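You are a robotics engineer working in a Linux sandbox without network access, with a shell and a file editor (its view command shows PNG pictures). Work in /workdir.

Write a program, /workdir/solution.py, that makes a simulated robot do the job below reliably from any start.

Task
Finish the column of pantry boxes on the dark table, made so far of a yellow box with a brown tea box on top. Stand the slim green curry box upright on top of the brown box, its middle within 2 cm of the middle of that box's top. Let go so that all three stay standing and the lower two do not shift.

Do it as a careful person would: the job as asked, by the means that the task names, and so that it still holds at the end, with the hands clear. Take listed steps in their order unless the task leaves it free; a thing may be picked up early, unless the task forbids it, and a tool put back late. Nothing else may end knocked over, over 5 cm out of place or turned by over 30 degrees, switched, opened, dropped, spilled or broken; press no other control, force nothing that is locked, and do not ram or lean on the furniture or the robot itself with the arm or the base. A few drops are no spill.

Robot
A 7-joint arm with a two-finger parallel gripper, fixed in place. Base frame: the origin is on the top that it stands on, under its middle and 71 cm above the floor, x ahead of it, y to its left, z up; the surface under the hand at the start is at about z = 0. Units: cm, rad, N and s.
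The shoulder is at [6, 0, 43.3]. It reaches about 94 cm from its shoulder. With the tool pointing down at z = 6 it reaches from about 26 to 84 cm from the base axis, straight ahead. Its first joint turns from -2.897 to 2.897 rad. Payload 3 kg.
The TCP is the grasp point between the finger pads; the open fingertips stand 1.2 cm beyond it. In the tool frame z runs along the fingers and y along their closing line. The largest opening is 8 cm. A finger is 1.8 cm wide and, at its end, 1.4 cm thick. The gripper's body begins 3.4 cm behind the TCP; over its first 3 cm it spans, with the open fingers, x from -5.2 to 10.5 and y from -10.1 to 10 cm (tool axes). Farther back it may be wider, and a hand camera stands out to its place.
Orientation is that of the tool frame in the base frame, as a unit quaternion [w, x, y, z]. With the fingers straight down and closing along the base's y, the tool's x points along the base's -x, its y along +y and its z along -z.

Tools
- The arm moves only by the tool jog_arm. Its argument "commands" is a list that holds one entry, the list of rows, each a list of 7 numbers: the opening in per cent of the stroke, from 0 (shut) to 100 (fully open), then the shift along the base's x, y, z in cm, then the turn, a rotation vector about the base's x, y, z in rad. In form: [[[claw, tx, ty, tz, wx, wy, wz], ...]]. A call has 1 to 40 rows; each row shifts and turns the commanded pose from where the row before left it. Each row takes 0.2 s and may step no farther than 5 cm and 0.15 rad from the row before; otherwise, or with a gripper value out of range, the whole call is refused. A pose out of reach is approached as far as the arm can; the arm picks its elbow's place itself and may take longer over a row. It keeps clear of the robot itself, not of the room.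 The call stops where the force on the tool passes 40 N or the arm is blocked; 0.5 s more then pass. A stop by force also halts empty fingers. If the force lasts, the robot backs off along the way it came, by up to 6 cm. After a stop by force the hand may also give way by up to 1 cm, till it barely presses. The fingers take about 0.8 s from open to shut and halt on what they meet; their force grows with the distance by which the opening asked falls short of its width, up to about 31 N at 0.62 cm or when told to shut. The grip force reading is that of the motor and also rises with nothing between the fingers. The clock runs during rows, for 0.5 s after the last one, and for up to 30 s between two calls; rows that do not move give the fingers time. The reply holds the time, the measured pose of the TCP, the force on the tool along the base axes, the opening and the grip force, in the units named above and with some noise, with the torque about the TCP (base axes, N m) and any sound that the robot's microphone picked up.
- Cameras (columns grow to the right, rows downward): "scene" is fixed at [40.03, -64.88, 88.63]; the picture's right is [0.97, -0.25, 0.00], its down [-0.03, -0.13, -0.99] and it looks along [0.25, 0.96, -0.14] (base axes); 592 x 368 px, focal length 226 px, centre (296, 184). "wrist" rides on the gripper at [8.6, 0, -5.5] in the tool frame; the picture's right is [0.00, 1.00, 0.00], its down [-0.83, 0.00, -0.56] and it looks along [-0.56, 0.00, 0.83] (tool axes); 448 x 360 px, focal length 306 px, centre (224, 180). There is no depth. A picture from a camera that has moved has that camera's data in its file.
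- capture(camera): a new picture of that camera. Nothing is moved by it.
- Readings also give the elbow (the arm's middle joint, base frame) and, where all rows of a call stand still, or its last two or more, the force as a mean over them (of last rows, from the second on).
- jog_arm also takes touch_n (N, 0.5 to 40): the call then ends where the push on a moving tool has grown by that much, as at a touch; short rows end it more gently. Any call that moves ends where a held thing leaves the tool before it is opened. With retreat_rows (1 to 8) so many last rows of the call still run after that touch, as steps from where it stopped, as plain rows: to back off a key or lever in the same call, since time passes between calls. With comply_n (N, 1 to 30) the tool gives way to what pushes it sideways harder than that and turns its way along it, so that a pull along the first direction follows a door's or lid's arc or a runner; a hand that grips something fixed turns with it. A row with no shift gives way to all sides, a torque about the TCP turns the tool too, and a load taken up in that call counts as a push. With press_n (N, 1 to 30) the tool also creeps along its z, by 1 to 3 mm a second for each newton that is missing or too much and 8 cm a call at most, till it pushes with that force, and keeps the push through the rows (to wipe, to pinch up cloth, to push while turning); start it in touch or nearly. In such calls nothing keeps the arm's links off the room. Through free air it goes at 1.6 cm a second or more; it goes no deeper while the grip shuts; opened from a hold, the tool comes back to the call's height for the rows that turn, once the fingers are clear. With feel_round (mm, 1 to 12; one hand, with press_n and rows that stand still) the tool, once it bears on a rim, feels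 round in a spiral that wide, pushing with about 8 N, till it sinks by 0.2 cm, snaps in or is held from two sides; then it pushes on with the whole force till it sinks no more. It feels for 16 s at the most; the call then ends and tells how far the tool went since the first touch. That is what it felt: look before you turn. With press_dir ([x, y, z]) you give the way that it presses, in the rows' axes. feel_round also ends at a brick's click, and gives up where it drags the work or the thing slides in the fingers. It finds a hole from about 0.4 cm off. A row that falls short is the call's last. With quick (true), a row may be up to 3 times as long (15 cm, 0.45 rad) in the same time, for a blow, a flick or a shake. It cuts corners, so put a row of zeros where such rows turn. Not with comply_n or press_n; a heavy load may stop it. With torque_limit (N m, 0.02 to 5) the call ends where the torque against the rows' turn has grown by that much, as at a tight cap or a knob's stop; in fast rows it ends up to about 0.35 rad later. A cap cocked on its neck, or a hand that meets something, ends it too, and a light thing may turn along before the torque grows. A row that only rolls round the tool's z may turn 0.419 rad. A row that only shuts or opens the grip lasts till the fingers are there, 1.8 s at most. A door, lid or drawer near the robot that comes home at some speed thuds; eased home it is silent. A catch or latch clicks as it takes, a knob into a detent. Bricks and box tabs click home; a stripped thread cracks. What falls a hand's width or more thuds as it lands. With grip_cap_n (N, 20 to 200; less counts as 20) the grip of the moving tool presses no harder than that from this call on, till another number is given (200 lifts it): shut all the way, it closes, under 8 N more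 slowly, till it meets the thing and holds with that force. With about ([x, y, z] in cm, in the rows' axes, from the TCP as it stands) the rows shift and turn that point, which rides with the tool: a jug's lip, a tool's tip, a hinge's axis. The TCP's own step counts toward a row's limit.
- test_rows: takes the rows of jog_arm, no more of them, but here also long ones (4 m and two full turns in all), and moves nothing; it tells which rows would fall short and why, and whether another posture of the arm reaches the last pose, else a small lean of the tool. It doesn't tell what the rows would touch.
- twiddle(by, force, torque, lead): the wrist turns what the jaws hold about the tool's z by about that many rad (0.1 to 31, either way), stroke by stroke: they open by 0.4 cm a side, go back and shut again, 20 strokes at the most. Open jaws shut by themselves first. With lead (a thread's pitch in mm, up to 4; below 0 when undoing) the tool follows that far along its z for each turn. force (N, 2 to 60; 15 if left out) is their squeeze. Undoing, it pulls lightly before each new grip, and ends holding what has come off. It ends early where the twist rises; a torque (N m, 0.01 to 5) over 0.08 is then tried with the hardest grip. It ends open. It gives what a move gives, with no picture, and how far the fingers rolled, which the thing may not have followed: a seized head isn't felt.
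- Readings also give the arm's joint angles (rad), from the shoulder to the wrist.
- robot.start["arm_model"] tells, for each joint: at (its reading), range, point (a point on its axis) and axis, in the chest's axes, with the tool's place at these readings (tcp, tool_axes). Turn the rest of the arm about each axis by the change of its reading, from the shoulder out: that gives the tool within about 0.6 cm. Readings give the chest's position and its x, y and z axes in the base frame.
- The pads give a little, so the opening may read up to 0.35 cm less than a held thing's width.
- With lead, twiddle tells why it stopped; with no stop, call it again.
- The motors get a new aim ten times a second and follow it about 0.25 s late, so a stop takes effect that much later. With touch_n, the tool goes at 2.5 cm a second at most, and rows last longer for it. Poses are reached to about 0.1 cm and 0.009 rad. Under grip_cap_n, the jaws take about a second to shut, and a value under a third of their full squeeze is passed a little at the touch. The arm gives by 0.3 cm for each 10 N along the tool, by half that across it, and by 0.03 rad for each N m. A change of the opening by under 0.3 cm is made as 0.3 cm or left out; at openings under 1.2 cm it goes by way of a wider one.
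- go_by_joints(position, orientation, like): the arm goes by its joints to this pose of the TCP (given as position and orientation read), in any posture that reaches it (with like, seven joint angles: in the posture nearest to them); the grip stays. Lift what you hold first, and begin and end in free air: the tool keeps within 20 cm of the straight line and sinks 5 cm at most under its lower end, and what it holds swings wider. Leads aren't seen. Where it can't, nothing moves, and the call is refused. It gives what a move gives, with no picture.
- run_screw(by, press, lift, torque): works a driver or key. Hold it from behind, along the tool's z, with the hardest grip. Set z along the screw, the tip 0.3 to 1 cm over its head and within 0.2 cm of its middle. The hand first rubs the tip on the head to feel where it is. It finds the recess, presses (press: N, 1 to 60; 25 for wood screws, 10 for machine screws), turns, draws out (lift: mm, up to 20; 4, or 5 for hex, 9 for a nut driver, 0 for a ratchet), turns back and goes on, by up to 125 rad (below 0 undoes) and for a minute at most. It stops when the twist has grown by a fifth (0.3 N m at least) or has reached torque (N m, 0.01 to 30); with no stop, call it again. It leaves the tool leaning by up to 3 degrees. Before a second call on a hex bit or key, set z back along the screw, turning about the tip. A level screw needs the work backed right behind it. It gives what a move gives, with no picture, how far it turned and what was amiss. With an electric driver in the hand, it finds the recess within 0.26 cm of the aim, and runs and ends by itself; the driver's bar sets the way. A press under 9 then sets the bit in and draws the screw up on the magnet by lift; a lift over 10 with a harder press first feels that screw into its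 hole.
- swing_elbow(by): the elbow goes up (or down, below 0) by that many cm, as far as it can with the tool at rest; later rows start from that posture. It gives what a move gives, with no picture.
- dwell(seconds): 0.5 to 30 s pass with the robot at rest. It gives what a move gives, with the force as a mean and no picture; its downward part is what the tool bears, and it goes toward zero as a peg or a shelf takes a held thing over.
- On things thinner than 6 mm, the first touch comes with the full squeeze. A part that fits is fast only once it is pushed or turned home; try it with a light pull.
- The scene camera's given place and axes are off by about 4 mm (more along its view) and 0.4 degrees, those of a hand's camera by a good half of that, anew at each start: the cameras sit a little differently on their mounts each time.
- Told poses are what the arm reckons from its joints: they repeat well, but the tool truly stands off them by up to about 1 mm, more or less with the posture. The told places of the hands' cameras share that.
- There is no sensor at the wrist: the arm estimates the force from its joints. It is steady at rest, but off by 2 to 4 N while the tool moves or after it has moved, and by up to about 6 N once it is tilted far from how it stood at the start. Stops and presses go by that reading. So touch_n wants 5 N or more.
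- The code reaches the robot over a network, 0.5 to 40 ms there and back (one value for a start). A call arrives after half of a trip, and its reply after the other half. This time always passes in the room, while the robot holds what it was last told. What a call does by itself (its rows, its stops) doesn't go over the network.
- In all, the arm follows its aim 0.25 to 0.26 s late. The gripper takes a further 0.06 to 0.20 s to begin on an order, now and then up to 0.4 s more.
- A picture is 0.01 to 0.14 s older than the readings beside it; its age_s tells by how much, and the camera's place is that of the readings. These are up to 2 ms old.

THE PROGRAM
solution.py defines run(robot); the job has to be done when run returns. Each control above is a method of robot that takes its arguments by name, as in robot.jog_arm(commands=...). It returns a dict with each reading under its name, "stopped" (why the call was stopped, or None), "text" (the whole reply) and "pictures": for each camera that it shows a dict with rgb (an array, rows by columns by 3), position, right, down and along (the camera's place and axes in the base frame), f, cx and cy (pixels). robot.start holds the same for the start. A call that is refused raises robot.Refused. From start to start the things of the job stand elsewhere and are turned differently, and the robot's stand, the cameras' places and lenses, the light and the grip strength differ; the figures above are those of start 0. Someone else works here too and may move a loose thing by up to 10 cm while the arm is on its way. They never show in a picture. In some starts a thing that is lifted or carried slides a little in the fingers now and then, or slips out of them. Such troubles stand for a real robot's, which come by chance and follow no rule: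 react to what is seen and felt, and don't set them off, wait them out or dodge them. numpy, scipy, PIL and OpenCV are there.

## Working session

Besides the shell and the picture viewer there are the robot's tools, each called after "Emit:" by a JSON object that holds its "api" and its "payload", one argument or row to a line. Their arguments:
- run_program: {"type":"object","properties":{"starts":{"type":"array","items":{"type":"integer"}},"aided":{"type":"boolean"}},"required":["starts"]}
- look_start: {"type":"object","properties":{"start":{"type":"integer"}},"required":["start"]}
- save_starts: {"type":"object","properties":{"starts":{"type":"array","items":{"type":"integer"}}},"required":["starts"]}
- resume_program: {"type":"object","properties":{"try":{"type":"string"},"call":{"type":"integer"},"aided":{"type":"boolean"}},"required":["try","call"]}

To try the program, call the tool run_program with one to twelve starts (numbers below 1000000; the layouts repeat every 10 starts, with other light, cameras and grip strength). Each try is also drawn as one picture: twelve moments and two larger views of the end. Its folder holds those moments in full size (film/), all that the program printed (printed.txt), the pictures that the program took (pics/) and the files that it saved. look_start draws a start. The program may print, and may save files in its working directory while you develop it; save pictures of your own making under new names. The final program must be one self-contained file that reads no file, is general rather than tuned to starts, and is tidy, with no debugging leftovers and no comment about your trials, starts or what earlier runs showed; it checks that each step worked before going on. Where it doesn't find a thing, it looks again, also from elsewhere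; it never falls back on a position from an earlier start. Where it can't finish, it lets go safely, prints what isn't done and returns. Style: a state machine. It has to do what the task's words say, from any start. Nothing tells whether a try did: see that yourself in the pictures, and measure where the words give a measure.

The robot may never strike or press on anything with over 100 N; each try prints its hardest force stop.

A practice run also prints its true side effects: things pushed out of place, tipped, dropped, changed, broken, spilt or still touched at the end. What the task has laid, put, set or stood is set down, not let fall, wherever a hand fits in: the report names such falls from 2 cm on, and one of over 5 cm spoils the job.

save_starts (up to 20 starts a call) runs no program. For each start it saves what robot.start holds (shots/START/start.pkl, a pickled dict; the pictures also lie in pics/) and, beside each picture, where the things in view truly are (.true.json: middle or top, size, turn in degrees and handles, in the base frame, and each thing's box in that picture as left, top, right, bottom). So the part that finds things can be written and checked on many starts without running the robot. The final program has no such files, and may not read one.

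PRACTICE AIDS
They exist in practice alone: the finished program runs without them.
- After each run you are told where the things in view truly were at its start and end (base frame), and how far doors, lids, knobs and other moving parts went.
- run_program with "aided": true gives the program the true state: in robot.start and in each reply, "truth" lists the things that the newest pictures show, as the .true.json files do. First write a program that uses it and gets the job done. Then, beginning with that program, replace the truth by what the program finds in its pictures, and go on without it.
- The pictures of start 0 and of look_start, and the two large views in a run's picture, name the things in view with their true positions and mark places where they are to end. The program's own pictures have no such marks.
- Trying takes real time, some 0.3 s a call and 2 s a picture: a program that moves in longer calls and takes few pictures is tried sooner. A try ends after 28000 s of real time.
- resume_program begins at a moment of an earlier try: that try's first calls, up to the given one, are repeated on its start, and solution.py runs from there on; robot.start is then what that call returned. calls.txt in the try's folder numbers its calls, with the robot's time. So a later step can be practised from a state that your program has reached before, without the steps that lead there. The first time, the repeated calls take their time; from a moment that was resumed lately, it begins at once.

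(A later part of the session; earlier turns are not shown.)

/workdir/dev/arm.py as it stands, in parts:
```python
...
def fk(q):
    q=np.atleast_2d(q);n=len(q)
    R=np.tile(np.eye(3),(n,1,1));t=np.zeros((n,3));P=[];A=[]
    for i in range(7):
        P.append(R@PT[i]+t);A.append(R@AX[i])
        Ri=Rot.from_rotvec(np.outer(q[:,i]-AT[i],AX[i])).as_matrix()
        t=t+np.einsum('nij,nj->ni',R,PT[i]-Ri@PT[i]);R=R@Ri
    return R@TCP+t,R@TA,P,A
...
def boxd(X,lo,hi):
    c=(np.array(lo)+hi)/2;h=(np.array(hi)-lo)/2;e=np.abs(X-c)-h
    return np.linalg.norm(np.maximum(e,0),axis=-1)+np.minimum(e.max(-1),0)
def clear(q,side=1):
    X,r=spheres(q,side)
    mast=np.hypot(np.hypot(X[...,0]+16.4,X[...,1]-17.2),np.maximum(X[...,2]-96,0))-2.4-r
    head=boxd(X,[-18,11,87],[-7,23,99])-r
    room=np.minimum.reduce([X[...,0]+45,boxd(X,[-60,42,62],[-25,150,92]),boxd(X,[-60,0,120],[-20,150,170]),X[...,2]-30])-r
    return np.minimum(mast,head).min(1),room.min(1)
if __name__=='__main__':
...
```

```bash
cd /workdir; python3 - <<'E'
s=open('dev/arm.py').read()
s=s.replace("boxd(X,[-60,42,62],[-25,150,92])","boxd(X,[-60,44,69],[-25,150,92])")
s=s.replace("def clear(q,side=1):","def clear(q,side=1,full=False):").replace("    return np.minimum(mast,head).min(1)","    if full: return np.minimum(mast,head),room\n    return np.minimum(mast,head).min(1)")
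open('dev/arm.py','w').write(s)
E
cat > dev/route.py <<'E'
import sys; sys.path.insert(0,'/workdir/dev')
from arm import *
from scipy.optimize import least_squares
np.set_printoptions(suppress=True,linewidth=150)
starts=[np.array(pickle.load(open(f'/workdir/shots/{s}/start.pkl','rb'))['joint angles']) for s in (16,24,74,90,95)]
ready=np.array([0.9,-0.1,0.2,1.8,0.03,1.45,1.1])
def ik(p,R,e,q0):
    def f(q):
        a,B,P,A=fk(q); return np.r_[a[0]-p,10*(B[0]-R).ravel(),.1*(P[3][0]-e)]
    return least_squares(f,q0).x
D=np.diag([-1.,1,-1])
w1=ik([-25,34,54],D,[-14,-10,65],starts[1]); w2=ik([-28.5,17,58],D,[-4,-22,62],w1); w3=ik([-24,0,68],D,[10,-20,65],w2)
w3[6]=1.7;w2[6]=1.8
w4=np.array([1.5,-.6,.3,1.0,.3,1.6,1.5])
V0=np.array([w1,w2,w3,w4]);print(V0.round(2),clear(V0))
def seg(a,b,n): return a+(b-a)*np.linspace(0,1,n)[1:,None]
def ev(V,n=25,full=True):
    V=V.reshape(-1,7)
    first=np.vstack([seg(s,V[0],n) for s in starts])
    rest=np.vstack([seg(a,b,n) for a,b in zip(V,list(V[1:])+[ready])])
    m,r=clear(np.vstack([first,rest]),full=full)
    need=np.r_[np.tile(np.linspace(0,4,n)[1:],len(starts)),np.full(len(rest),4.)]
    return m,r,need
def cost(V):
    m,r,need=ev(V); W=V.reshape(-1,7)
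    lim=np.maximum(0,RG[:,0]+.3-W)+np.maximum(0,W-RG[:,1]+.3)
    path=np.vstack([np.mean(starts,0),W,ready])
    return (np.maximum(0,need[:,None]-m)**2).sum()+.5*(np.maximum(0,5-r)**2).sum()+100*(lim**2).sum()+1.*(np.diff(path,axis=0)**2).sum()
x=V0.ravel()
for k in range(8):
    x=minimize(cost,x,method='L-BFGS-B',bounds=list(zip(x-.06,x+.06)),options=dict(maxiter=15)).x
x=x.round(2)
m,r,need=ev(x,80,False)
print(cost(x),x.reshape(-1,7).tolist()); print((m-need).min(),m[:395].reshape(5,-1).min(1),m[395:].reshape(4,-1).min(1),r[:395].min(),r[395:].reshape(4,-1).min(1))
p,R,P,A=fk(x.reshape(-1,7)); print(np.c_[p.round(0),P[3].round(0),P[4].round(0),R[:,:,2].round(1)])
E
OMP_NUM_THREADS=1 python3 dev/route.py
```

```text
[[ 0.82 -0.93  1.03  2.07  0.76  1.65  1.67]
 [ 1.32 -1.04  0.8   2.16  0.69  1.78  1.8 ]
 [ 1.97 -0.98  0.53  2.03  0.48  1.98  1.7 ]
 [ 1.5  -0.6   0.3   1.    0.3   1.6   1.5 ]] (array([4.27971402, 3.75092425, 7.73232508, 4.21957126]), array([2.18519273, 4.97160873, 7.11      , 1.92679305]))
7.609607411557269 [[0.51, -1.38, 1.14, 2.33, 0.83, 1.47, 1.76], [1.4, -0.86, 0.74, 1.86, 0.48, 2.02, 1.74], [1.97, -1.1, 0.37, 1.57, 0.55, 1.91, 1.61], [1.22, -0.56, -0.06, 0.85, 0.55, 1.68, 1.43]]
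-0.4423778324706129 [0.41030791 0.4209186  0.5624803  0.59333568 1.95813326] [3.55762217 4.0206315  3.908326   4.28012918] 4.787152001705295 [4.66202544 5.86229651 5.79975761 7.11      ]
[[ -9.   41.   46.  -24.   -8.   53.  -19.   29.   63.    0.4   0.1  -0.9]
 [-27.   14.   67.   -3.  -19.   69.  -25.    7.   88.    0.1  -0.   -1. ]
 [-20.  -11.   89.   13.  -24.   65.   -3.  -21.  100.   -0.5   0.3  -0.8]
 [  3.   15.  115.    3.   -9.   74.    5.   -7.  114.   -0.2   0.9  -0.3]]
```

```bash
cd /workdir; cat > solution.py <<'E'
import numpy as np
from scipy.spatial.transform import Rotation as Rot
V=[[0.51, -1.38, 1.14, 2.33, 0.83, 1.47, 1.76], [1.4, -0.86, 0.74, 1.86, 0.48, 2.02, 1.74], [1.97, -1.1, 0.37, 1.57, 0.55, 1.91, 1.61], [1.22, -0.56, -0.06, 0.85, 0.55, 1.68, 1.43],[0.9,-0.1,0.2,1.8,0.03,1.45,1.1]]
def run(robot):
    M=robot.start['arm_model']; C=np.array(robot.start['chest position'])
    def fk(q):
        p=np.array(M['tcp']);R=np.array(M['tool_axes']).T
        for i in range(6,-1,-1):
            T=Rot.from_rotvec(np.array(M['axis'][i])*(q[i]-M['at'][i])).as_matrix()
            p=T@(p-M['point'][i])+M['point'][i];R=T@R
        return p+C,R
    q=np.array(robot.start['joint angles'])
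    for v in V:
        n=int(np.ceil(np.abs(v-q).max()/.5))
        for k in range(1,n+1):
            w=q+(v-q)*k/n
            p,R=fk(w)
            try:
                r=robot.go_by_joints(position=p.tolist(),orientation=Rot.from_matrix(R).as_quat(scalar_first=True).tolist(),like=w.tolist())
                print(r['clock'],r['stopped'],np.abs(r['joint angles']-w).max().round(2),end='; ')
            except robot.Refused as e: print('refused',e,end='; ')
        q=np.array(v)
    print(r['position'],r['wrist_force'])
E
```

```text
(no output)
```

Emit:
{"api": "run_program", "payload": {
  "starts": [16,24,74,90,95],
  "aided": true
}}

```text
start 16: the program ran to its end; ended at 15 s after 10 calls; force stops 0; side effects: none; picture: runs/011_start16/film.png
truly, at the start (base frame, cm): curry roux box middle [18.8, 60.9, 8.0], turned 180.0 degrees; roasted tea box middle [30.0, 50.0, 21.0], turned 180.0 degrees; sencha tin middle [-30.7, 50.7, 78.5], turned 81.0 degrees; rice cooker cancel key middle [-13.6, 34.8, 16.8], slid to -0.0 (shut 0.0, open 0.2); rice cooker start key middle [-13.6, 45.2, 16.8], slid to -0.0 (shut 0.0, open 0.2); sencha tin middle [-30.7, 59.1, 78.5], turned 66.0 degrees; sencha tin middle [-39.2, 50.7, 78.5], turned 99.0 degrees
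truly, at the end (base frame, cm): curry roux box middle [18.8, 60.9, 8.0], turned 180.0 degrees; roasted tea box middle [30.0, 50.0, 21.0], turned 180.0 degrees
truly, parts that move: rice cooker cancel key slides from 0 (shut) to 2 (open) mm: -0 at the start, -0 to -0 on the way, -0 at the end; rice cooker start key slides from 0 (shut) to 2 (open) mm: -0 at the start, -0 to -0 on the way, -0 at the end; hot water pot lid turns from 0 (shut) to 85 (open) degrees: -0 at the start, -0 to -0 on the way, -0 at the end; black cabinet door turns from 0 (shut) to 85 (open) degrees: 0 at the start, 0 to 0 on the way, 0 at the end
1.1 None 0.02; 2.2 None 0.0; 3.6 None 0.01; 5.0 None 0.02; 7.0 None 0.01; 8.1 None 0.04; 10.1 None 0.03; 11.4 None 0.02; 13.1 None 0.02; 14.6 None 0.04; [29.3, 47.44, 57.91] [-0.6, 1.2, 0.9]

start 24: the program ran to its end; ended at 15 s after 10 calls; force stops 0; side effects: none; picture: runs/011_start24/film.png
truly, at the start (base frame, cm): curry roux box middle [19.5, 64.5, 8.0], turned 180.0 degrees; roasted tea box middle [30.0, 50.0, 21.0], turned 180.0 degrees; sencha tin middle [-30.7, 50.7, 78.5], turned 81.0 degrees; sencha tin middle [-30.7, 59.1, 78.5], turned 66.0 degrees; sencha tin middle [-39.2, 50.7, 78.5], turned 99.0 degrees
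truly, at the end (base frame, cm): curry roux box middle [19.5, 64.5, 8.0], turned 180.0 degrees; roasted tea box middle [30.0, 50.0, 21.0], turned 180.0 degrees
truly, parts that move: rice cooker lid turns from 0 (shut) to 88 (open) degrees: -0 at the start, -0 to -0 on the way, -0 at the end; hot water pot lid turns from 0 (shut) to 85 (open) degrees: -0 at the start, -0 to -0 on the way, -0 at the end; black cabinet door turns from 0 (shut) to 85 (open) degrees: 0 at the start, 0 to 0 on the way, 0 at the end
1.1 None 0.01; 2.2 None 0.01; 3.6 None 0.01; 5.0 None 0.02; 7.0 None 0.01; 8.1 None 0.04; 10.2 None 0.03; 11.5 None 0.03; 13.1 None 0.02; 14.7 None 0.04; [29.26, 47.38, 57.85] [-1.6, -0.6, 0.6]

start 74: the program ran to its end; ended at 15 s after 10 calls; force stops 0; side effects: none; picture: runs/011_start74/film.png
truly, at the start (base frame, cm): curry roux box middle [19.5, 64.5, 8.0], turned 180.0 degrees; roasted tea box middle [30.0, 50.0, 21.0], turned 180.0 degrees; sencha tin middle [-39.2, 50.7, 78.5], turned 99.0 degrees; rice cooker cancel key middle [-13.6, 34.8, 16.8], slid to -0.0 (shut 0.0, open 0.2); rice cooker start key middle [-13.6, 45.2, 16.8], slid to -0.0 (shut 0.0, open 0.2)
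truly, at the end (base frame, cm): curry roux box middle [19.5, 64.5, 8.0], turned 180.0 degrees; roasted tea box middle [30.0, 50.0, 21.0], turned 180.0 degrees
truly, parts that move: rice cooker cancel key slides from 0 (shut) to 2 (open) mm: -0 at the start, -0 to -0 on the way, -0 at the end; rice cooker start key slides from 0 (shut) to 2 (open) mm: -0 at the start, -0 to -0 on the way, -0 at the end; rice cooker lid turns from 0 (shut) to 88 (open) degrees: -0 at the start, -0 to -0 on the way, -0 at the end; hot water pot lid turns from 0 (shut) to 85 (open) degrees: -0 at the start, -0 to -0 on the way, -0 at the end; black cabinet door turns from 0 (shut) to 85 (open) degrees: 0 at the start, 0 to 0 on the way, 0 at the end
1.1 None 0.01; 2.2 None 0.01; 3.7 None 0.01; 5.1 None 0.02; 7.0 None 0.02; 8.2 None 0.05; 10.3 None 0.03; 11.6 None 0.02; 13.1 None 0.06; 14.8 None 0.01; [29.24, 47.42, 57.87] [2.1, 0.4, -0.6]

start 90: the program ran to its end; ended at 13 s after 10 calls; force stops 0; side effects: none; picture: runs/011_start90/film.png
truly, at the start (base frame, cm): curry roux box middle [12.0, 65.2, 8.0], turned 180.0 degrees; roasted tea box middle [25.0, 50.0, 21.0], turned 180.0 degrees; rice cooker cancel key middle [-18.6, 34.8, 16.8], slid to -0.0 (shut 0.0, open 0.2); rice cooker start key middle [-18.6, 45.2, 16.8], slid to -0.0 (shut 0.0, open 0.2); rice cooker lid middle [-31.9, 40.0, 18.4], turned to -0.0 degrees (shut 0.0, open 88.0)
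truly, at the end (base frame, cm): curry roux box middle [12.0, 65.2, 8.0], turned 180.0 degrees; roasted tea box middle [25.0, 50.0, 21.0], turned 180.0 degrees
truly, parts that move: rice cooker cancel key slides from 0 (shut) to 2 (open) mm: -0 at the start, -0 to -0 on the way, -0 at the end; rice cooker start key slides from 0 (shut) to 2 (open) mm: -0 at the start, -0 to -0 on the way, -0 at the end; rice cooker lid turns from 0 (shut) to 88 (open) degrees: -0 at the start, -0 to -0 on the way, -0 at the end
1.2 None 0.01; 2.5 None 0.03; 3.9 None 0.01; 5.3 None 0.02; 6.5 None 0.01; 7.7 None 0.04; 9.0 None 0.03; 10.3 None 0.02; 11.8 None 0.02; 13.3 None 0.04; [29.24, 47.52, 57.83] [0.1, 0.3, 2.1]

start 95: the program ran to its end; ended at 15 s after 10 calls; force stops 0; side effects: none; picture: runs/011_start95/film.png
truly, at the start (base frame, cm): curry roux box middle [18.6, 67.2, 8.0], turned 180.0 degrees; roasted tea box middle [25.0, 50.0, 21.0], turned 180.0 degrees; sencha tin middle [-35.7, 50.7, 78.5], turned 81.0 degrees; sencha tin middle [-35.8, 59.1, 78.5], turned 66.0 degrees; sencha tin middle [-44.2, 50.6, 78.5], turned 99.0 degrees; roasted tea box middle [-35.1, 68.7, 79.0], turned 90.0 degrees; rice cooker cancel key middle [-18.6, 34.8, 16.8], slid to -0.0 (shut 0.0, open 0.2); rice cooker start key middle [-18.6, 45.2, 16.8], slid to -0.0 (shut 0.0, open 0.2); rice cooker lid middle [-31.9, 40.0, 18.4], turned to -0.0 degrees (shut 0.0, open 88.0)
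truly, at the end (base frame, cm): curry roux box middle [18.6, 67.2, 8.0], turned 180.0 degrees; roasted tea box middle [25.0, 50.0, 21.0], turned 180.0 degrees
truly, parts that move: rice cooker cancel key slides from 0 (shut) to 2 (open) mm: -0 at the start, -0 to -0 on the way, -0 at the end; rice cooker start key slides from 0 (shut) to 2 (open) mm: -0 at the start, -0 to -0 on the way, -0 at the end; rice cooker lid turns from 0 (shut) to 88 (open) degrees: -0 at the start, -0 to -0 on the way, -0 at the end; hot water unlock key slides from 0 (shut) to 2 (open) mm: -0 at the start, -0 to -0 on the way, -0 at the end; hot water key slides from 0 (shut) to 2 (open) mm: -0 at the start, -0 to -0 on the way, -0 at the end
1.3 None 0.03; 2.4 None 0.03; 3.9 None 0.01; 5.2 None 0.02; 6.5 None 0.01; 8.3 None 0.05; 9.7 None 0.03; 11.7 None 0.02; 13.2 None 0.07; 14.9 None 0.01; [29.22, 47.34, 57.93] [0.8, -0.2, 0.9]
```

```bash
cd /workdir; cat > dev/faces.py <<'E'
import pickle,numpy as np,cv2
def rect(P,O,U,V,w,h,S=22,m=1):
    a,b=np.meshgrid(np.arange(-w/2-m,w/2+m,1/S),np.arange(-h/2-m,h/2+m,1/S))
    D=np.array(O)+a[...,None]*U+b[...,None]*V-P['position'];z=D@P['along']
    im=cv2.remap(P['rgb'][...,::-1].copy(),(P['cx']+P['f']*(D@P['right'])/z-.5).astype('f4'),(P['cy']+P['f']*(D@P['down'])/z-.5).astype('f4'),cv2.INTER_CUBIC)
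    for x in (m*S,int((w+m)*S)): im[:8,x]=im[-8:,x]=(0,0,255)
    for y in (m*S,int((h+m)*S)): im[y,:8]=im[y,-8:]=(0,0,255)
    return im
X,Y,Z=np.eye(3)
out=np.zeros((640,1780,3),'u1')
x=0
for s in (21,25,27,29):
    o=pickle.load(open(f'runs/004_start{s}/data.pkl','rb'))
    T={t['name']:np.array(t['centre']) for t in o[3][1]['truth']}
    g,b=T['curry roux box'],T['roasted tea box']
    W=lambda i:o[i][1]['pictures']['wrist']
    for im,(yy,xx) in ((rect(W(6),g+8*Z,X,-Y,8,2.8),(0,0)),(rect(W(3),b+6*Z,X,-Y,7.5,6),(0,230)),(rect(W(5),g-4*X,-Y,-Z,2.8,16),(200,0)),(rect(W(2),g-1.4*Y,X,-Z,8,16),(200,115))):
        out[yy:yy+im.shape[0],x+xx:x+xx+im.shape[1]]=im
    x+=445
cv2.imwrite('dev/z.png',out)
E
python3 dev/faces.py
```

```text
(no output)
```

View /workdir/dev/z.png

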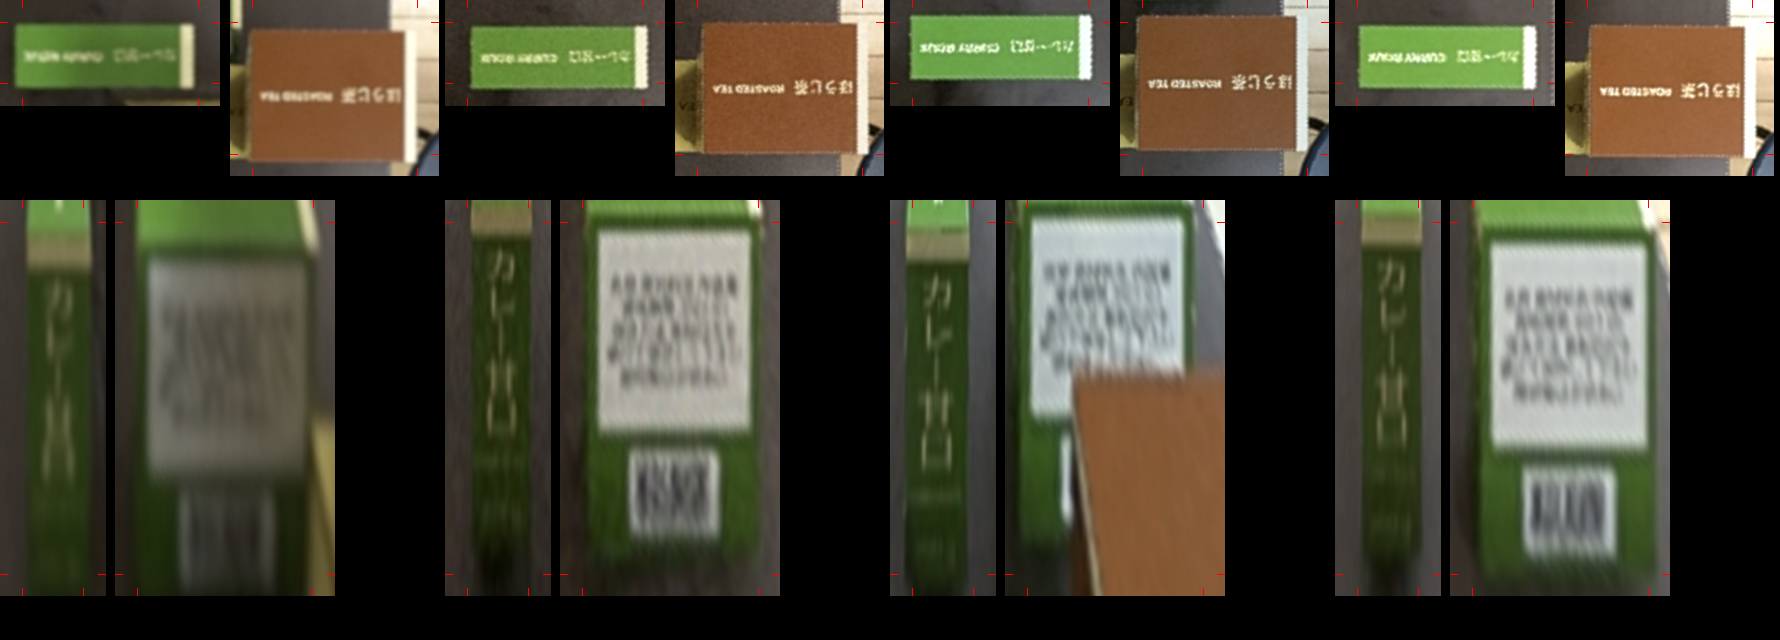

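```bash
cd /workdir; cat > dev/motion.py <<'E'
import itertools

import cv2
import numpy as np
from scipy.optimize import least_squares
from scipy.spatial.transform import Rotation

X, Y, Z = np.eye(3)

CURRY = np.array([8.0, 2.8, 16.0])
TEA = np.array([7.5, 6.0, 12.0])
BARLEY = np.array([11.0, 6.0, 15.0])

DOWN = np.diag([-1.0, 1.0, -1.0])
STROKE = 8.0
CAMERA_AT = np.array([8.6, 0.0, -5.5])
CAMERA_LEAN = np.radians(34.0)
READY = np.array([0.9, -0.1, 0.2, 1.8, 0.03, 1.45, 1.1])
ROUND_THE_MAST = np.array([[0.51, -1.38, 1.14, 2.33, 0.83, 1.47, 1.76],
                           [1.40, -0.86, 0.74, 1.86, 0.48, 2.02, 1.74],
                           [1.97, -1.10, 0.37, 1.57, 0.55, 1.91, 1.61],
                           [1.22, -0.56, -0.06, 0.85, 0.55, 1.68, 1.43], READY])


# ---------------------------------------------------------------- geometry

def turn(vector):
    return Rotation.from_rotvec(vector).as_matrix()


def turn_between(a, b):
    return Rotation.from_matrix(b @ a.T).as_rotvec()


def unit(v):
    return v / max(np.linalg.norm(v), 1e-9)


class Pose:
    def __init__(self, p, R=np.eye(3)):
        self.p, self.R = np.array(p, float), np.array(R, float)

    def __matmul__(self, other):
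        return Pose(self.p + self.R @ other.p, self.R @ other.R)

    def inverse(self):
        return Pose(-self.R.T @ self.p, self.R.T)

    def shifted(self, by):
        return Pose(self.p + by, self.R)

    def to_base(self, points):
        return points @ self.R.T + self.p

    def to_local(self, points):
        return (points - self.p) @ self.R


class Box:
    def __init__(self, pose, size):
        self.pose, self.half = pose, np.array(size, float) / 2

    @staticmethod
    def spanning(low, high):
        return Box(Pose(np.add(low, high) / 2), np.subtract(high, low))

    def at(self, pose):
        return Box(pose, 2 * self.half)

    def carried_by(self, frame):
        return self.at(frame @ self.pose)

    @property
    def top(self):
        return self.pose.p + self.pose.R[:, 2] * self.half[2]

    @property
    def foot(self):
        return self.pose.p - self.pose.R[:, 2] * self.half[2]

    def corners(self):
        return self.pose.to_base(np.array(list(itertools.product((-1, 1), repeat=3))) * self.half)

    def skin(self, step=1.0):
        axes = [np.linspace(-h, h, int(np.ceil(2 * h / step)) + 1) for h in self.half]
        grid = np.stack(np.meshgrid(*axes), -1).reshape(-1, 3)
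        return self.pose.to_base(grid[np.isclose(np.abs(grid), self.half).any(1)])

    def distance(self, points):
        out = np.abs(self.pose.to_local(points)) - self.half
        return np.linalg.norm(np.maximum(out, 0), axis=-1) + np.minimum(out.max(-1), 0)


HAND_BODY = [Box.spanning(*span) for span in (
    ((-2.0, -10.3, -6.0), (2.0, 10.3, -3.5)),
    ((-2.6, -10.4, -8.5), (2.6, 10.4, -6.0)),
    ((-3.2, -10.5, -13.0), (3.2, 10.5, -8.5)),
    ((-5.3, -2.0, -9.2), (-2.0, 2.0, -4.8)),
    ((2.0, -0.8, -10.5), (8.0, 0.8, -7.2)),
    ((7.6, -1.6, -9.2), (11.4, 1.6, -5.3)),
    ((-3.5, -9.2, -16.3), (3.5, 0.0, -11.5)),
    ((-4.4, -4.4, -27.0), (4.4, 4.4, -11.3)))]


def fingers(gap):
    return [Box(Pose((0, side * (gap / 2 + thick / 2), z)), (wide, thick, long))
            for side in (-1, 1) for wide, thick, z, long in ((1.8, 1.4, 0.1, 2.2), (2.1, 2.6, -2.3, 2.6))]


# ---------------------------------------------------------------- the arm

class Trouble(Exception):
    pass


class Arm:
    def __init__(self, robot):
        self.robot, self.reading = robot, robot.start
        self.claw = 100.0
        model, chest = robot.start["arm_model"], np.array(robot.start["chest position"])
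        self.zero, self.limits = np.array(model["at"]), np.array(model["range"])
        self.points = np.array(model["point"]) + chest
        self.axes = np.array([unit(np.array(a)) for a in model["axis"]])
        self.tool = Pose(model["tcp"] + chest, Rotation.from_matrix(np.transpose(model["tool_axes"])).as_matrix())

    @property
    def pose(self):
        w, x, y, z = self.reading["orientation"]
        return Pose(self.reading["position"], Rotation.from_quat([x, y, z, w]).as_matrix())

    @property
    def joints(self):
        return np.array(self.reading["joint angles"])

    @property
    def gap(self):
        return self.reading["finger_gap"]

    def forward(self, joints):
        frame, points, axes = Pose((0, 0, 0)), [], []
        turns = turn(self.axes * (joints - self.zero)[:, None])
        for point, axis, R in zip(self.points, self.axes, turns):
            points.append(frame.to_base(point))
            axes.append(frame.R @ axis)
            frame = frame @ Pose(point - R @ point, R)
        return frame @ self.tool, np.array(points), np.array(axes)

    def posture(self, pose, seed):
        low, high = self.limits[:, 0] + 0.12, self.limits[:, 1] - 0.12
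        low[3] = 0.6
        joints = np.clip(seed, low, high)
        for _ in range(80):
            tool, points, axes = self.forward(joints)
            error = np.r_[(pose.p - tool.p) / 30, turn_between(tool.R, pose.R)]
            if np.linalg.norm(error) < 2e-3:
                return joints
            J = np.vstack([np.cross(axes, tool.p - points).T / 30, axes.T])
            room = np.clip(np.minimum(joints - low, high - joints) / 0.5, 0.05, 1)
            step = room * (J.T @ np.linalg.solve((J * room) @ J.T + 1e-3 * np.eye(6), error))
            joints = np.clip(joints + step * min(1, 0.25 / np.abs(step).max()), low, high)
        return None

    def rows(self, poses, step, claw=None):
        rows, here = [], self.pose
        for pose in poses:
            shift, spin = pose.p - here.p, turn_between(here.R, pose.R)
            n = int(max(1, np.ceil(np.linalg.norm(shift) / step), np.ceil(np.linalg.norm(spin) / min(0.14, step / 25))))
            rows += [[self.claw, *(shift / n).tolist(), *(spin / n).tolist()]] * n
            here = pose
        return rows

    def can_follow(self, *poses):
        return "would fall short" not in self.robot.test_rows(commands=[self.rows(poses, 30)[:40]])

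    def jog(self, rows, **options):
        for first in range(0, len(rows), 40):
            self.reading = self.robot.jog_arm(commands=[rows[first:first + 40]], **options)
            if self.reading["stopped"] or "out of reach" in self.reading["text"]:
                return False
        return True

    def move(self, *poses, step=4.0, **options):
        return self.jog(self.rows(poses, step), **options)

    def grip(self, gap):
        self.claw = float(np.clip(100 * gap / STROKE, 0, 100))
        self.jog([[self.claw, 0, 0, 0, 0, 0, 0]] * 3)

    def swing_to(self, joints):
        start = self.joints
        n = int(np.ceil(np.abs(joints - start).max() / 0.5))
        for k in range(1, n + 1):
            like = start + (joints - start) * k / n
            tool = self.forward(like)[0]
            x, y, z, w = Rotation.from_matrix(tool.R).as_quat().tolist()
            try:
                self.reading = self.robot.go_by_joints(position=tool.p.tolist(), orientation=[w, x, y, z], like=like.tolist())
            except self.robot.Refused:
                return False
            if self.reading["stopped"]:
                return False
        return True


# ---------------------------------------------------------------- grasps

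def clearance(points, obstacles):
    return min(box.distance(points).min() for box in obstacles)


def grasp_options(box, obstacles):
    body = np.vstack([part.skin() for part in HAND_BODY])
    away = unit((box.pose.p - obstacles[0].pose.p) * (1, 1, 0))
    options = []
    for facing, lean, along, depth in itertools.product((0, np.pi), np.radians([0, -15, 15, -30, 30, 45, 60, 70, 80]),
                                                        (0, -1.2, 1.2, -2.2, 2.2, -2.8, 2.8), (2.4, 1.8, 1.3)):
        if lean * along < 0:
            continue
        grasp = box.pose @ Pose((0, 0, 0), turn(Z * facing)) @ Pose((along, 0, box.half[2] - depth), turn(Y * lean) @ DOWN)
        points = grasp.to_base(body)
        if box.distance(points).min() < 0.9 or points[:, 2].min() < box.foot[2] + 8:
            continue
        shifts = [0 * Z, -2.5 * grasp.R[:, 2], -5.5 * grasp.R[:, 2]] + [h * (Z + 0.15 * away) for h in (4, 9)]
        swept = np.vstack([points + s for s in shifts])
        body_room = clearance(swept, obstacles)
        for gap in (8.0, 6.0, 4.6):
            tips = grasp.to_base(np.vstack([part.skin() for part in fingers(gap)]))
            room = min(body_room, clearance(np.vstack([tips + s for s in shifts[:3]]), obstacles))
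            cost = (4 * max(0, 2.2 - room) + 8 * max(0, 1.2 - room) + 2.5 * abs(lean) + 0.4 * abs(along)
                    + 1.2 * (2.4 - depth) + 0.4 * (8 - gap) + 0.5 * (grasp.R[0, 0] > 0))
            if room > 0.4:
                options.append((cost, grasp, gap, room, (facing, np.degrees(lean), along, depth)))
    return sorted(options, key=lambda option: option[0])
E
cat > dev/t.py <<'E'
import sys,pickle,time,json; sys.path.insert(0,'dev')
from motion import *
np.set_printoptions(suppress=True,precision=2,linewidth=150)
class Rb: pass
for s in range(10):
    r=Rb(); r.start=pickle.load(open(f'shots/{s}/start.pkl','rb')); arm=Arm(r)
    T={t['name']:np.array(t['centre']) for t in json.load(open(f'shots/{s}/pics/000_scene.true.json'))['things'][::-1]}
    g=Box(Pose(T['curry roux box']),CURRY); b=Box(Pose(T['roasted tea box']),TEA); y=Box(Pose(T['roasted tea box']-13.5*Z),BARLEY)
    t=time.time(); o=grasp_options(g,[b,y]); 
    print(s,(g.pose.p-b.pose.p)[:2],round(time.time()-t,1),len(o))
    for c,G,gap,room,par in o[:(8 if s==7 else 2)]:
        print('   ',round(c,1),gap,round(room,2),np.array(par),[arm.posture(G,READY+[0,0,0,0,0,0,d]) for d in (0,-3)])
E
python3 dev/t.py
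```

```text
0 [-13.   15.2] 1.4 426
    0.0 8.0 6.19 [0.  0.  0.  2.4] [array([ 1.24,  0.78,  0.26,  1.76, -0.3 ,  0.64,  1.66]), array([ 1.42,  0.75,  0.07,  1.77, -0.08,  0.62,  1.53])]
    0.5 8.0 7.27 [ 0.   0.  -1.2  2.4] [array([ 1.25,  0.77,  0.26,  1.76, -0.31,  0.64,  1.69]), array([ 1.43,  0.75,  0.07,  1.77, -0.09,  0.62,  1.55])]
1 [-8.1  6.7] 1.1 204
    1.1 8.0 2.51 [ 0.   0.  -2.8  2.4] [array([ 1.11,  0.61,  0.22,  2.07, -0.27,  0.49,  1.53]), array([ 1.26,  0.6 ,  0.08,  2.07, -0.1 ,  0.47,  1.41])]
    1.2 8.0 2.11 [ 0.   0.  -2.2  2.4] [array([ 1.1 ,  0.62,  0.21,  2.06, -0.26,  0.49,  1.51]), array([ 1.26,  0.6 ,  0.07,  2.07, -0.09,  0.48,  1.4 ])]
2 [-3.9 24.9] 1.2 426
    0.0 8.0 11.4 [0.  0.  0.  2.4] [array([ 1.19,  1.16,  0.21,  1.01, -0.23,  0.99,  1.4 ]), array([ 1.34,  1.15, -0.05,  1.01,  0.05,  0.98,  1.29])]
    0.5 8.0 11.4 [ 0.   0.  -1.2  2.4] [array([ 1.2 ,  1.15,  0.21,  1.04, -0.23,  0.98,  1.42]), array([ 1.35,  1.13, -0.05,  1.04,  0.05,  0.97,  1.3 ])]
3 [-7.3 12.3] 1.1 204
    0.9 8.0 2.25 [ 0.   0.  -2.2  2.4] [array([ 1.13,  0.73,  0.22,  1.83, -0.26,  0.61,  1.51]), array([ 1.31,  0.72,  0.03,  1.84, -0.04,  0.59,  1.37])]
    1.1 8.0 2.85 [ 0.   0.  -2.8  2.4] [array([ 1.14,  0.73,  0.22,  1.84, -0.26,  0.6 ,  1.52]), array([ 1.31,  0.72,  0.04,  1.84, -0.05,  0.59,  1.38])]
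4 [-10.5  14.5] 1.1 426
    0.0 8.0 3.69 [0.  0.  0.  2.4] [array([ 1.15,  0.78,  0.22,  1.74, -0.26,  0.65,  1.53]), array([ 1.34,  0.76,  0.03,  1.75, -0.03,  0.63,  1.38])]
    0.5 8.0 4.85 [ 0.   0.  -1.2  2.4] [array([ 1.17,  0.78,  0.23,  1.75, -0.27,  0.64,  1.55]), array([ 1.35,  0.76,  0.03,  1.76, -0.04,  0.63,  1.41])]
5 [-6.4 17.2] 1.2 426
    0.0 8.0 3.7 [0.  0.  0.  2.4] [array([ 1.18,  0.84,  0.23,  1.62, -0.27,  0.71,  1.54]), array([ 1.37,  0.82,  0.02,  1.63, -0.02,  0.69,  1.4 ])]
    0.5 8.0 3.76 [ 0.   0.  -1.2  2.4] [array([ 1.19,  0.84,  0.24,  1.63, -0.27,  0.7 ,  1.56]), array([ 1.38,  0.82,  0.03,  1.64, -0.03,  0.68,  1.42])]
6 [-11.2  10.9] 1.2 285
    0.0 8.0 3.95 [0.  0.  0.  2.4] [array([ 1.14,  0.7 ,  0.22,  1.9 , -0.27,  0.57,  1.54]), array([ 1.31,  0.68,  0.05,  1.91, -0.06,  0.55,  1.41])]
    0.5 8.0 5.15 [ 0.   0.  -1.2  2.4] [array([ 1.15,  0.69,  0.23,  1.91, -0.27,  0.56,  1.56]), array([ 1.32,  0.68,  0.06,  1.92, -0.07,  0.55,  1.43])]
7 [ 0.5 11.5] 1.3 69
    8.0 8.0 1.45 [ 0.  60.   2.8  1.3] [array([0.83, 1.15, 0.25, 1.15, 0.6 , 1.54, 0.77]), array([0.95, 1.14, 0.06, 1.13, 0.76, 1.6 , 0.71])]
    8.2 8.0 1.26 [ 0.  60.   2.8  1.8] [array([0.83, 1.16, 0.25, 1.14, 0.6 , 1.53, 0.77]), array([0.95, 1.15, 0.06, 1.13, 0.76, 1.59, 0.71])]
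    8.7 8.0 1.41 [ 0.  70.   2.8  1.3] [array([0.81, 1.29, 0.26, 0.96, 0.68, 1.72, 0.79]), array([0.95, 1.28, 0.01, 0.94, 0.9 , 1.8 , 0.73])]
    8.8 6.0 1.45 [ 0.  60.   2.8  1.3] [array([0.83, 1.15, 0.25, 1.15, 0.6 , 1.54, 0.77]), array([0.95, 1.14, 0.06, 1.13, 0.76, 1.6 , 0.71])]
    9.0 6.0 1.26 [ 0.  60.   2.8  1.8] [array([0.83, 1.16, 0.25, 1.14, 0.6 , 1.53, 0.77]), array([0.95, 1.15, 0.06, 1.13, 0.76, 1.59, 0.71])]
    9.1 8.0 1.25 [ 0.  80.   2.8  1.8] [array([0.81, 1.51, 0.3 , 0.66, 0.75, 1.91, 0.87]), array([0.77, 1.54, 0.43, 0.64, 0.63, 1.9 , 0.91])]
    9.4 8.0 1.16 [ 0.  70.   2.8  1.8] [array([0.82, 1.3 , 0.26, 0.95, 0.68, 1.72, 0.79]), array([0.95, 1.29, 0.01, 0.93, 0.9 , 1.8 , 0.73])]
    9.4 4.6 1.45 [ 0.  60.   2.8  1.3] [array([0.83, 1.15, 0.25, 1.15, 0.6 , 1.54, 0.77]), array([0.95, 1.14, 0.06, 1.13, 0.76, 1.6 , 0.71])]
8 [-8.2 18.7] 1.5 426
    0.0 8.0 5.35 [0.  0.  0.  2.4] [array([ 1.16,  0.9 ,  0.22,  1.51, -0.25,  0.76,  1.48]), array([ 1.35,  0.88, -0.01,  1.52,  0.01,  0.74,  1.34])]
    0.5 8.0 5.75 [ 0.   0.  -1.2  2.4] [array([ 1.17,  0.89,  0.22,  1.53, -0.26,  0.75,  1.5 ]), array([ 1.36,  0.87,  0.  ,  1.53, -0.  ,  0.74,  1.36])]
9 [ 1.1 18. ] 1.8 426
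    0.0 8.0 4.5 [0.  0.  0.  2.4] [array([ 1.07,  0.95,  0.18,  1.4 , -0.21,  0.81,  1.32]), array([ 1.26,  0.94, -0.05,  1.4 ,  0.06,  0.8 ,  1.19])]
    0.5 8.0 4.5 [ 0.   0.  -1.2  2.4] [array([ 1.08,  0.94,  0.19,  1.42, -0.21,  0.8 ,  1.34]), array([ 1.27,  0.93, -0.05,  1.43,  0.05,  0.79,  1.21])]
```

```bash
cd /workdir; cat > dev/aided_job.py <<'E'

import pickle
def look_pose(target, dist, heading, off):
    R = turn(Z * heading) @ turn(Y * (CAMERA_LEAN - off)) @ DOWN
    along = R @ np.array([-np.sin(CAMERA_LEAN), 0, np.cos(CAMERA_LEAN)])
    return Pose(target - dist * along - R @ CAMERA_AT, R)

def run(robot):
    np.set_printoptions(suppress=True,precision=2,linewidth=150)
    arm = Arm(robot); log=[]; T={}
    def upd(x,n):
        for t in x['truth']:
            if 'box' in t['name'] and t['centre'][2]<60 and t['centre'][0]>-20:
                k=t['name'][:5]
                if k in T and not (k=='curry' and held[0]) and np.linalg.norm(np.subtract(T[k]['centre'],t['centre']))>.25: print('MOVED',n,k,T[k]['centre'],t['centre'],t['yaw'],t['tilt'],'tcp',arm.pose.p,arm.reading['clock'])
                T[k]=t
    held=[False]
    def cap(n,c='wrist'):
        x=robot.capture(camera=c); log.append((n,x,arm.reading)); upd(x,n)
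    def box(k,size): return Box(Pose(T[k]['centre'],turn(Z*np.radians((T[k]['yaw']+90)%180-90))),size)
    def rel(): return arm.pose.to_local(np.array(T['curry']['centre']))
    def body():
        upd(robot.start,'start')
        tea=box('roast',TEA); g=box('curry',CURRY)
        P=look_pose((tea.pose.p+g.pose.p)/2,46,0,np.radians(12))
        if arm.can_follow(P): arm.move(P)
        else:
            for v in ROUND_THE_MAST: arm.swing_to(v)
            arm.move(P)
        cap('over')
        for attempt in range(4):
            tea=box('roast',TEA); g=box('curry',CURRY); bar=Box(tea.pose.shifted(-13.5*Z),BARLEY)
            for c,G,gap,room,par in grasp_options(g,[tea,bar]):
                if arm.posture(G,READY) is not None: break
            near=G.shifted(-5.5*G.R[:,2]); high=near.shifted(Z*(36-near.p[2]))
            arm.move(high); cap('high')
            if np.linalg.norm(box('curry',CURRY).pose.p-g.pose.p)>.5: continue
            arm.grip(gap); arm.move(near,step=2); cap('near')
            if np.linalg.norm(box('curry',CURRY).pose.p-g.pose.p)>.5: arm.move(high); continue
            arm.move(G,step=.5,touch_n=8); cap('at')
            if np.linalg.norm(box('curry',CURRY).pose.p-g.pose.p)>.5: arm.move(near,high); continue
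            break
        arm.grip(0); cap('shut'); held[0]=True
        print('grasp',np.array(par),round(room,1),arm.gap,arm.reading['finger_force'],rel())
        r0=rel()
        def chk(n,ok):
            cap(n)
            if not ok or np.linalg.norm(rel()-r0)>.3 or T['curry']['tilt']>1: print('SLIP',n,arm.reading['stopped'],arm.gap,rel(),T['curry']['centre'],T['curry']['tilt'],arm.reading['text'][-200:] if not ok else '')
            return arm.gap>2
        away = unit((g.pose.p - tea.pose.p) * (1, 1, 0))
        if not chk('lift3',arm.move(G.shifted(3*(Z+.15*away)),step=1)): return
        if not chk('lift',arm.move(G.shifted(31*Z+2*away),step=2.5)): return
        tea=box('roast',TEA)
        def place():
            inhand=Pose(rel(),G.R.T@g.pose.R)
            return Pose(box('roast',TEA).top+8*Z,g.pose.R)@inhand.inverse()
        if not chk('side',arm.move(place().shifted(4*Z+9*Y+(8*X if par[1]>30 else 0)),step=2.5)): return
        if not chk('above',arm.move(place().shifted(2*Z),step=2)): return
        p=place()
        arm.move(p.shifted(.8*Z),step=.5)
        arm.move(p.shifted(-1*Z),step=.15,touch_n=5)
        cap('touch'); print('touch',arm.reading['stopped'],arm.pose.p-p.p,arm.reading['wrist_force'],T['curry']['centre'],T['curry']['tilt'])
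        arm.grip(8); cap('open')
        arm.move(arm.pose.shifted(-6*G.R[:,2]),step=1); cap('back')
        arm.move(arm.pose.shifted(6*Z),step=2); cap('up'); cap('scene','scene')
    try: body()
    finally:
        if arm.gap<2:
            robot.dwell(seconds=1); cap('lost'); cap('scene','scene'); print('lost',T['curry'])
        pickle.dump(log,open('data.pkl','wb'))
E
cat dev/motion.py dev/aided_job.py > solution.py
```

```text
(no output)
```

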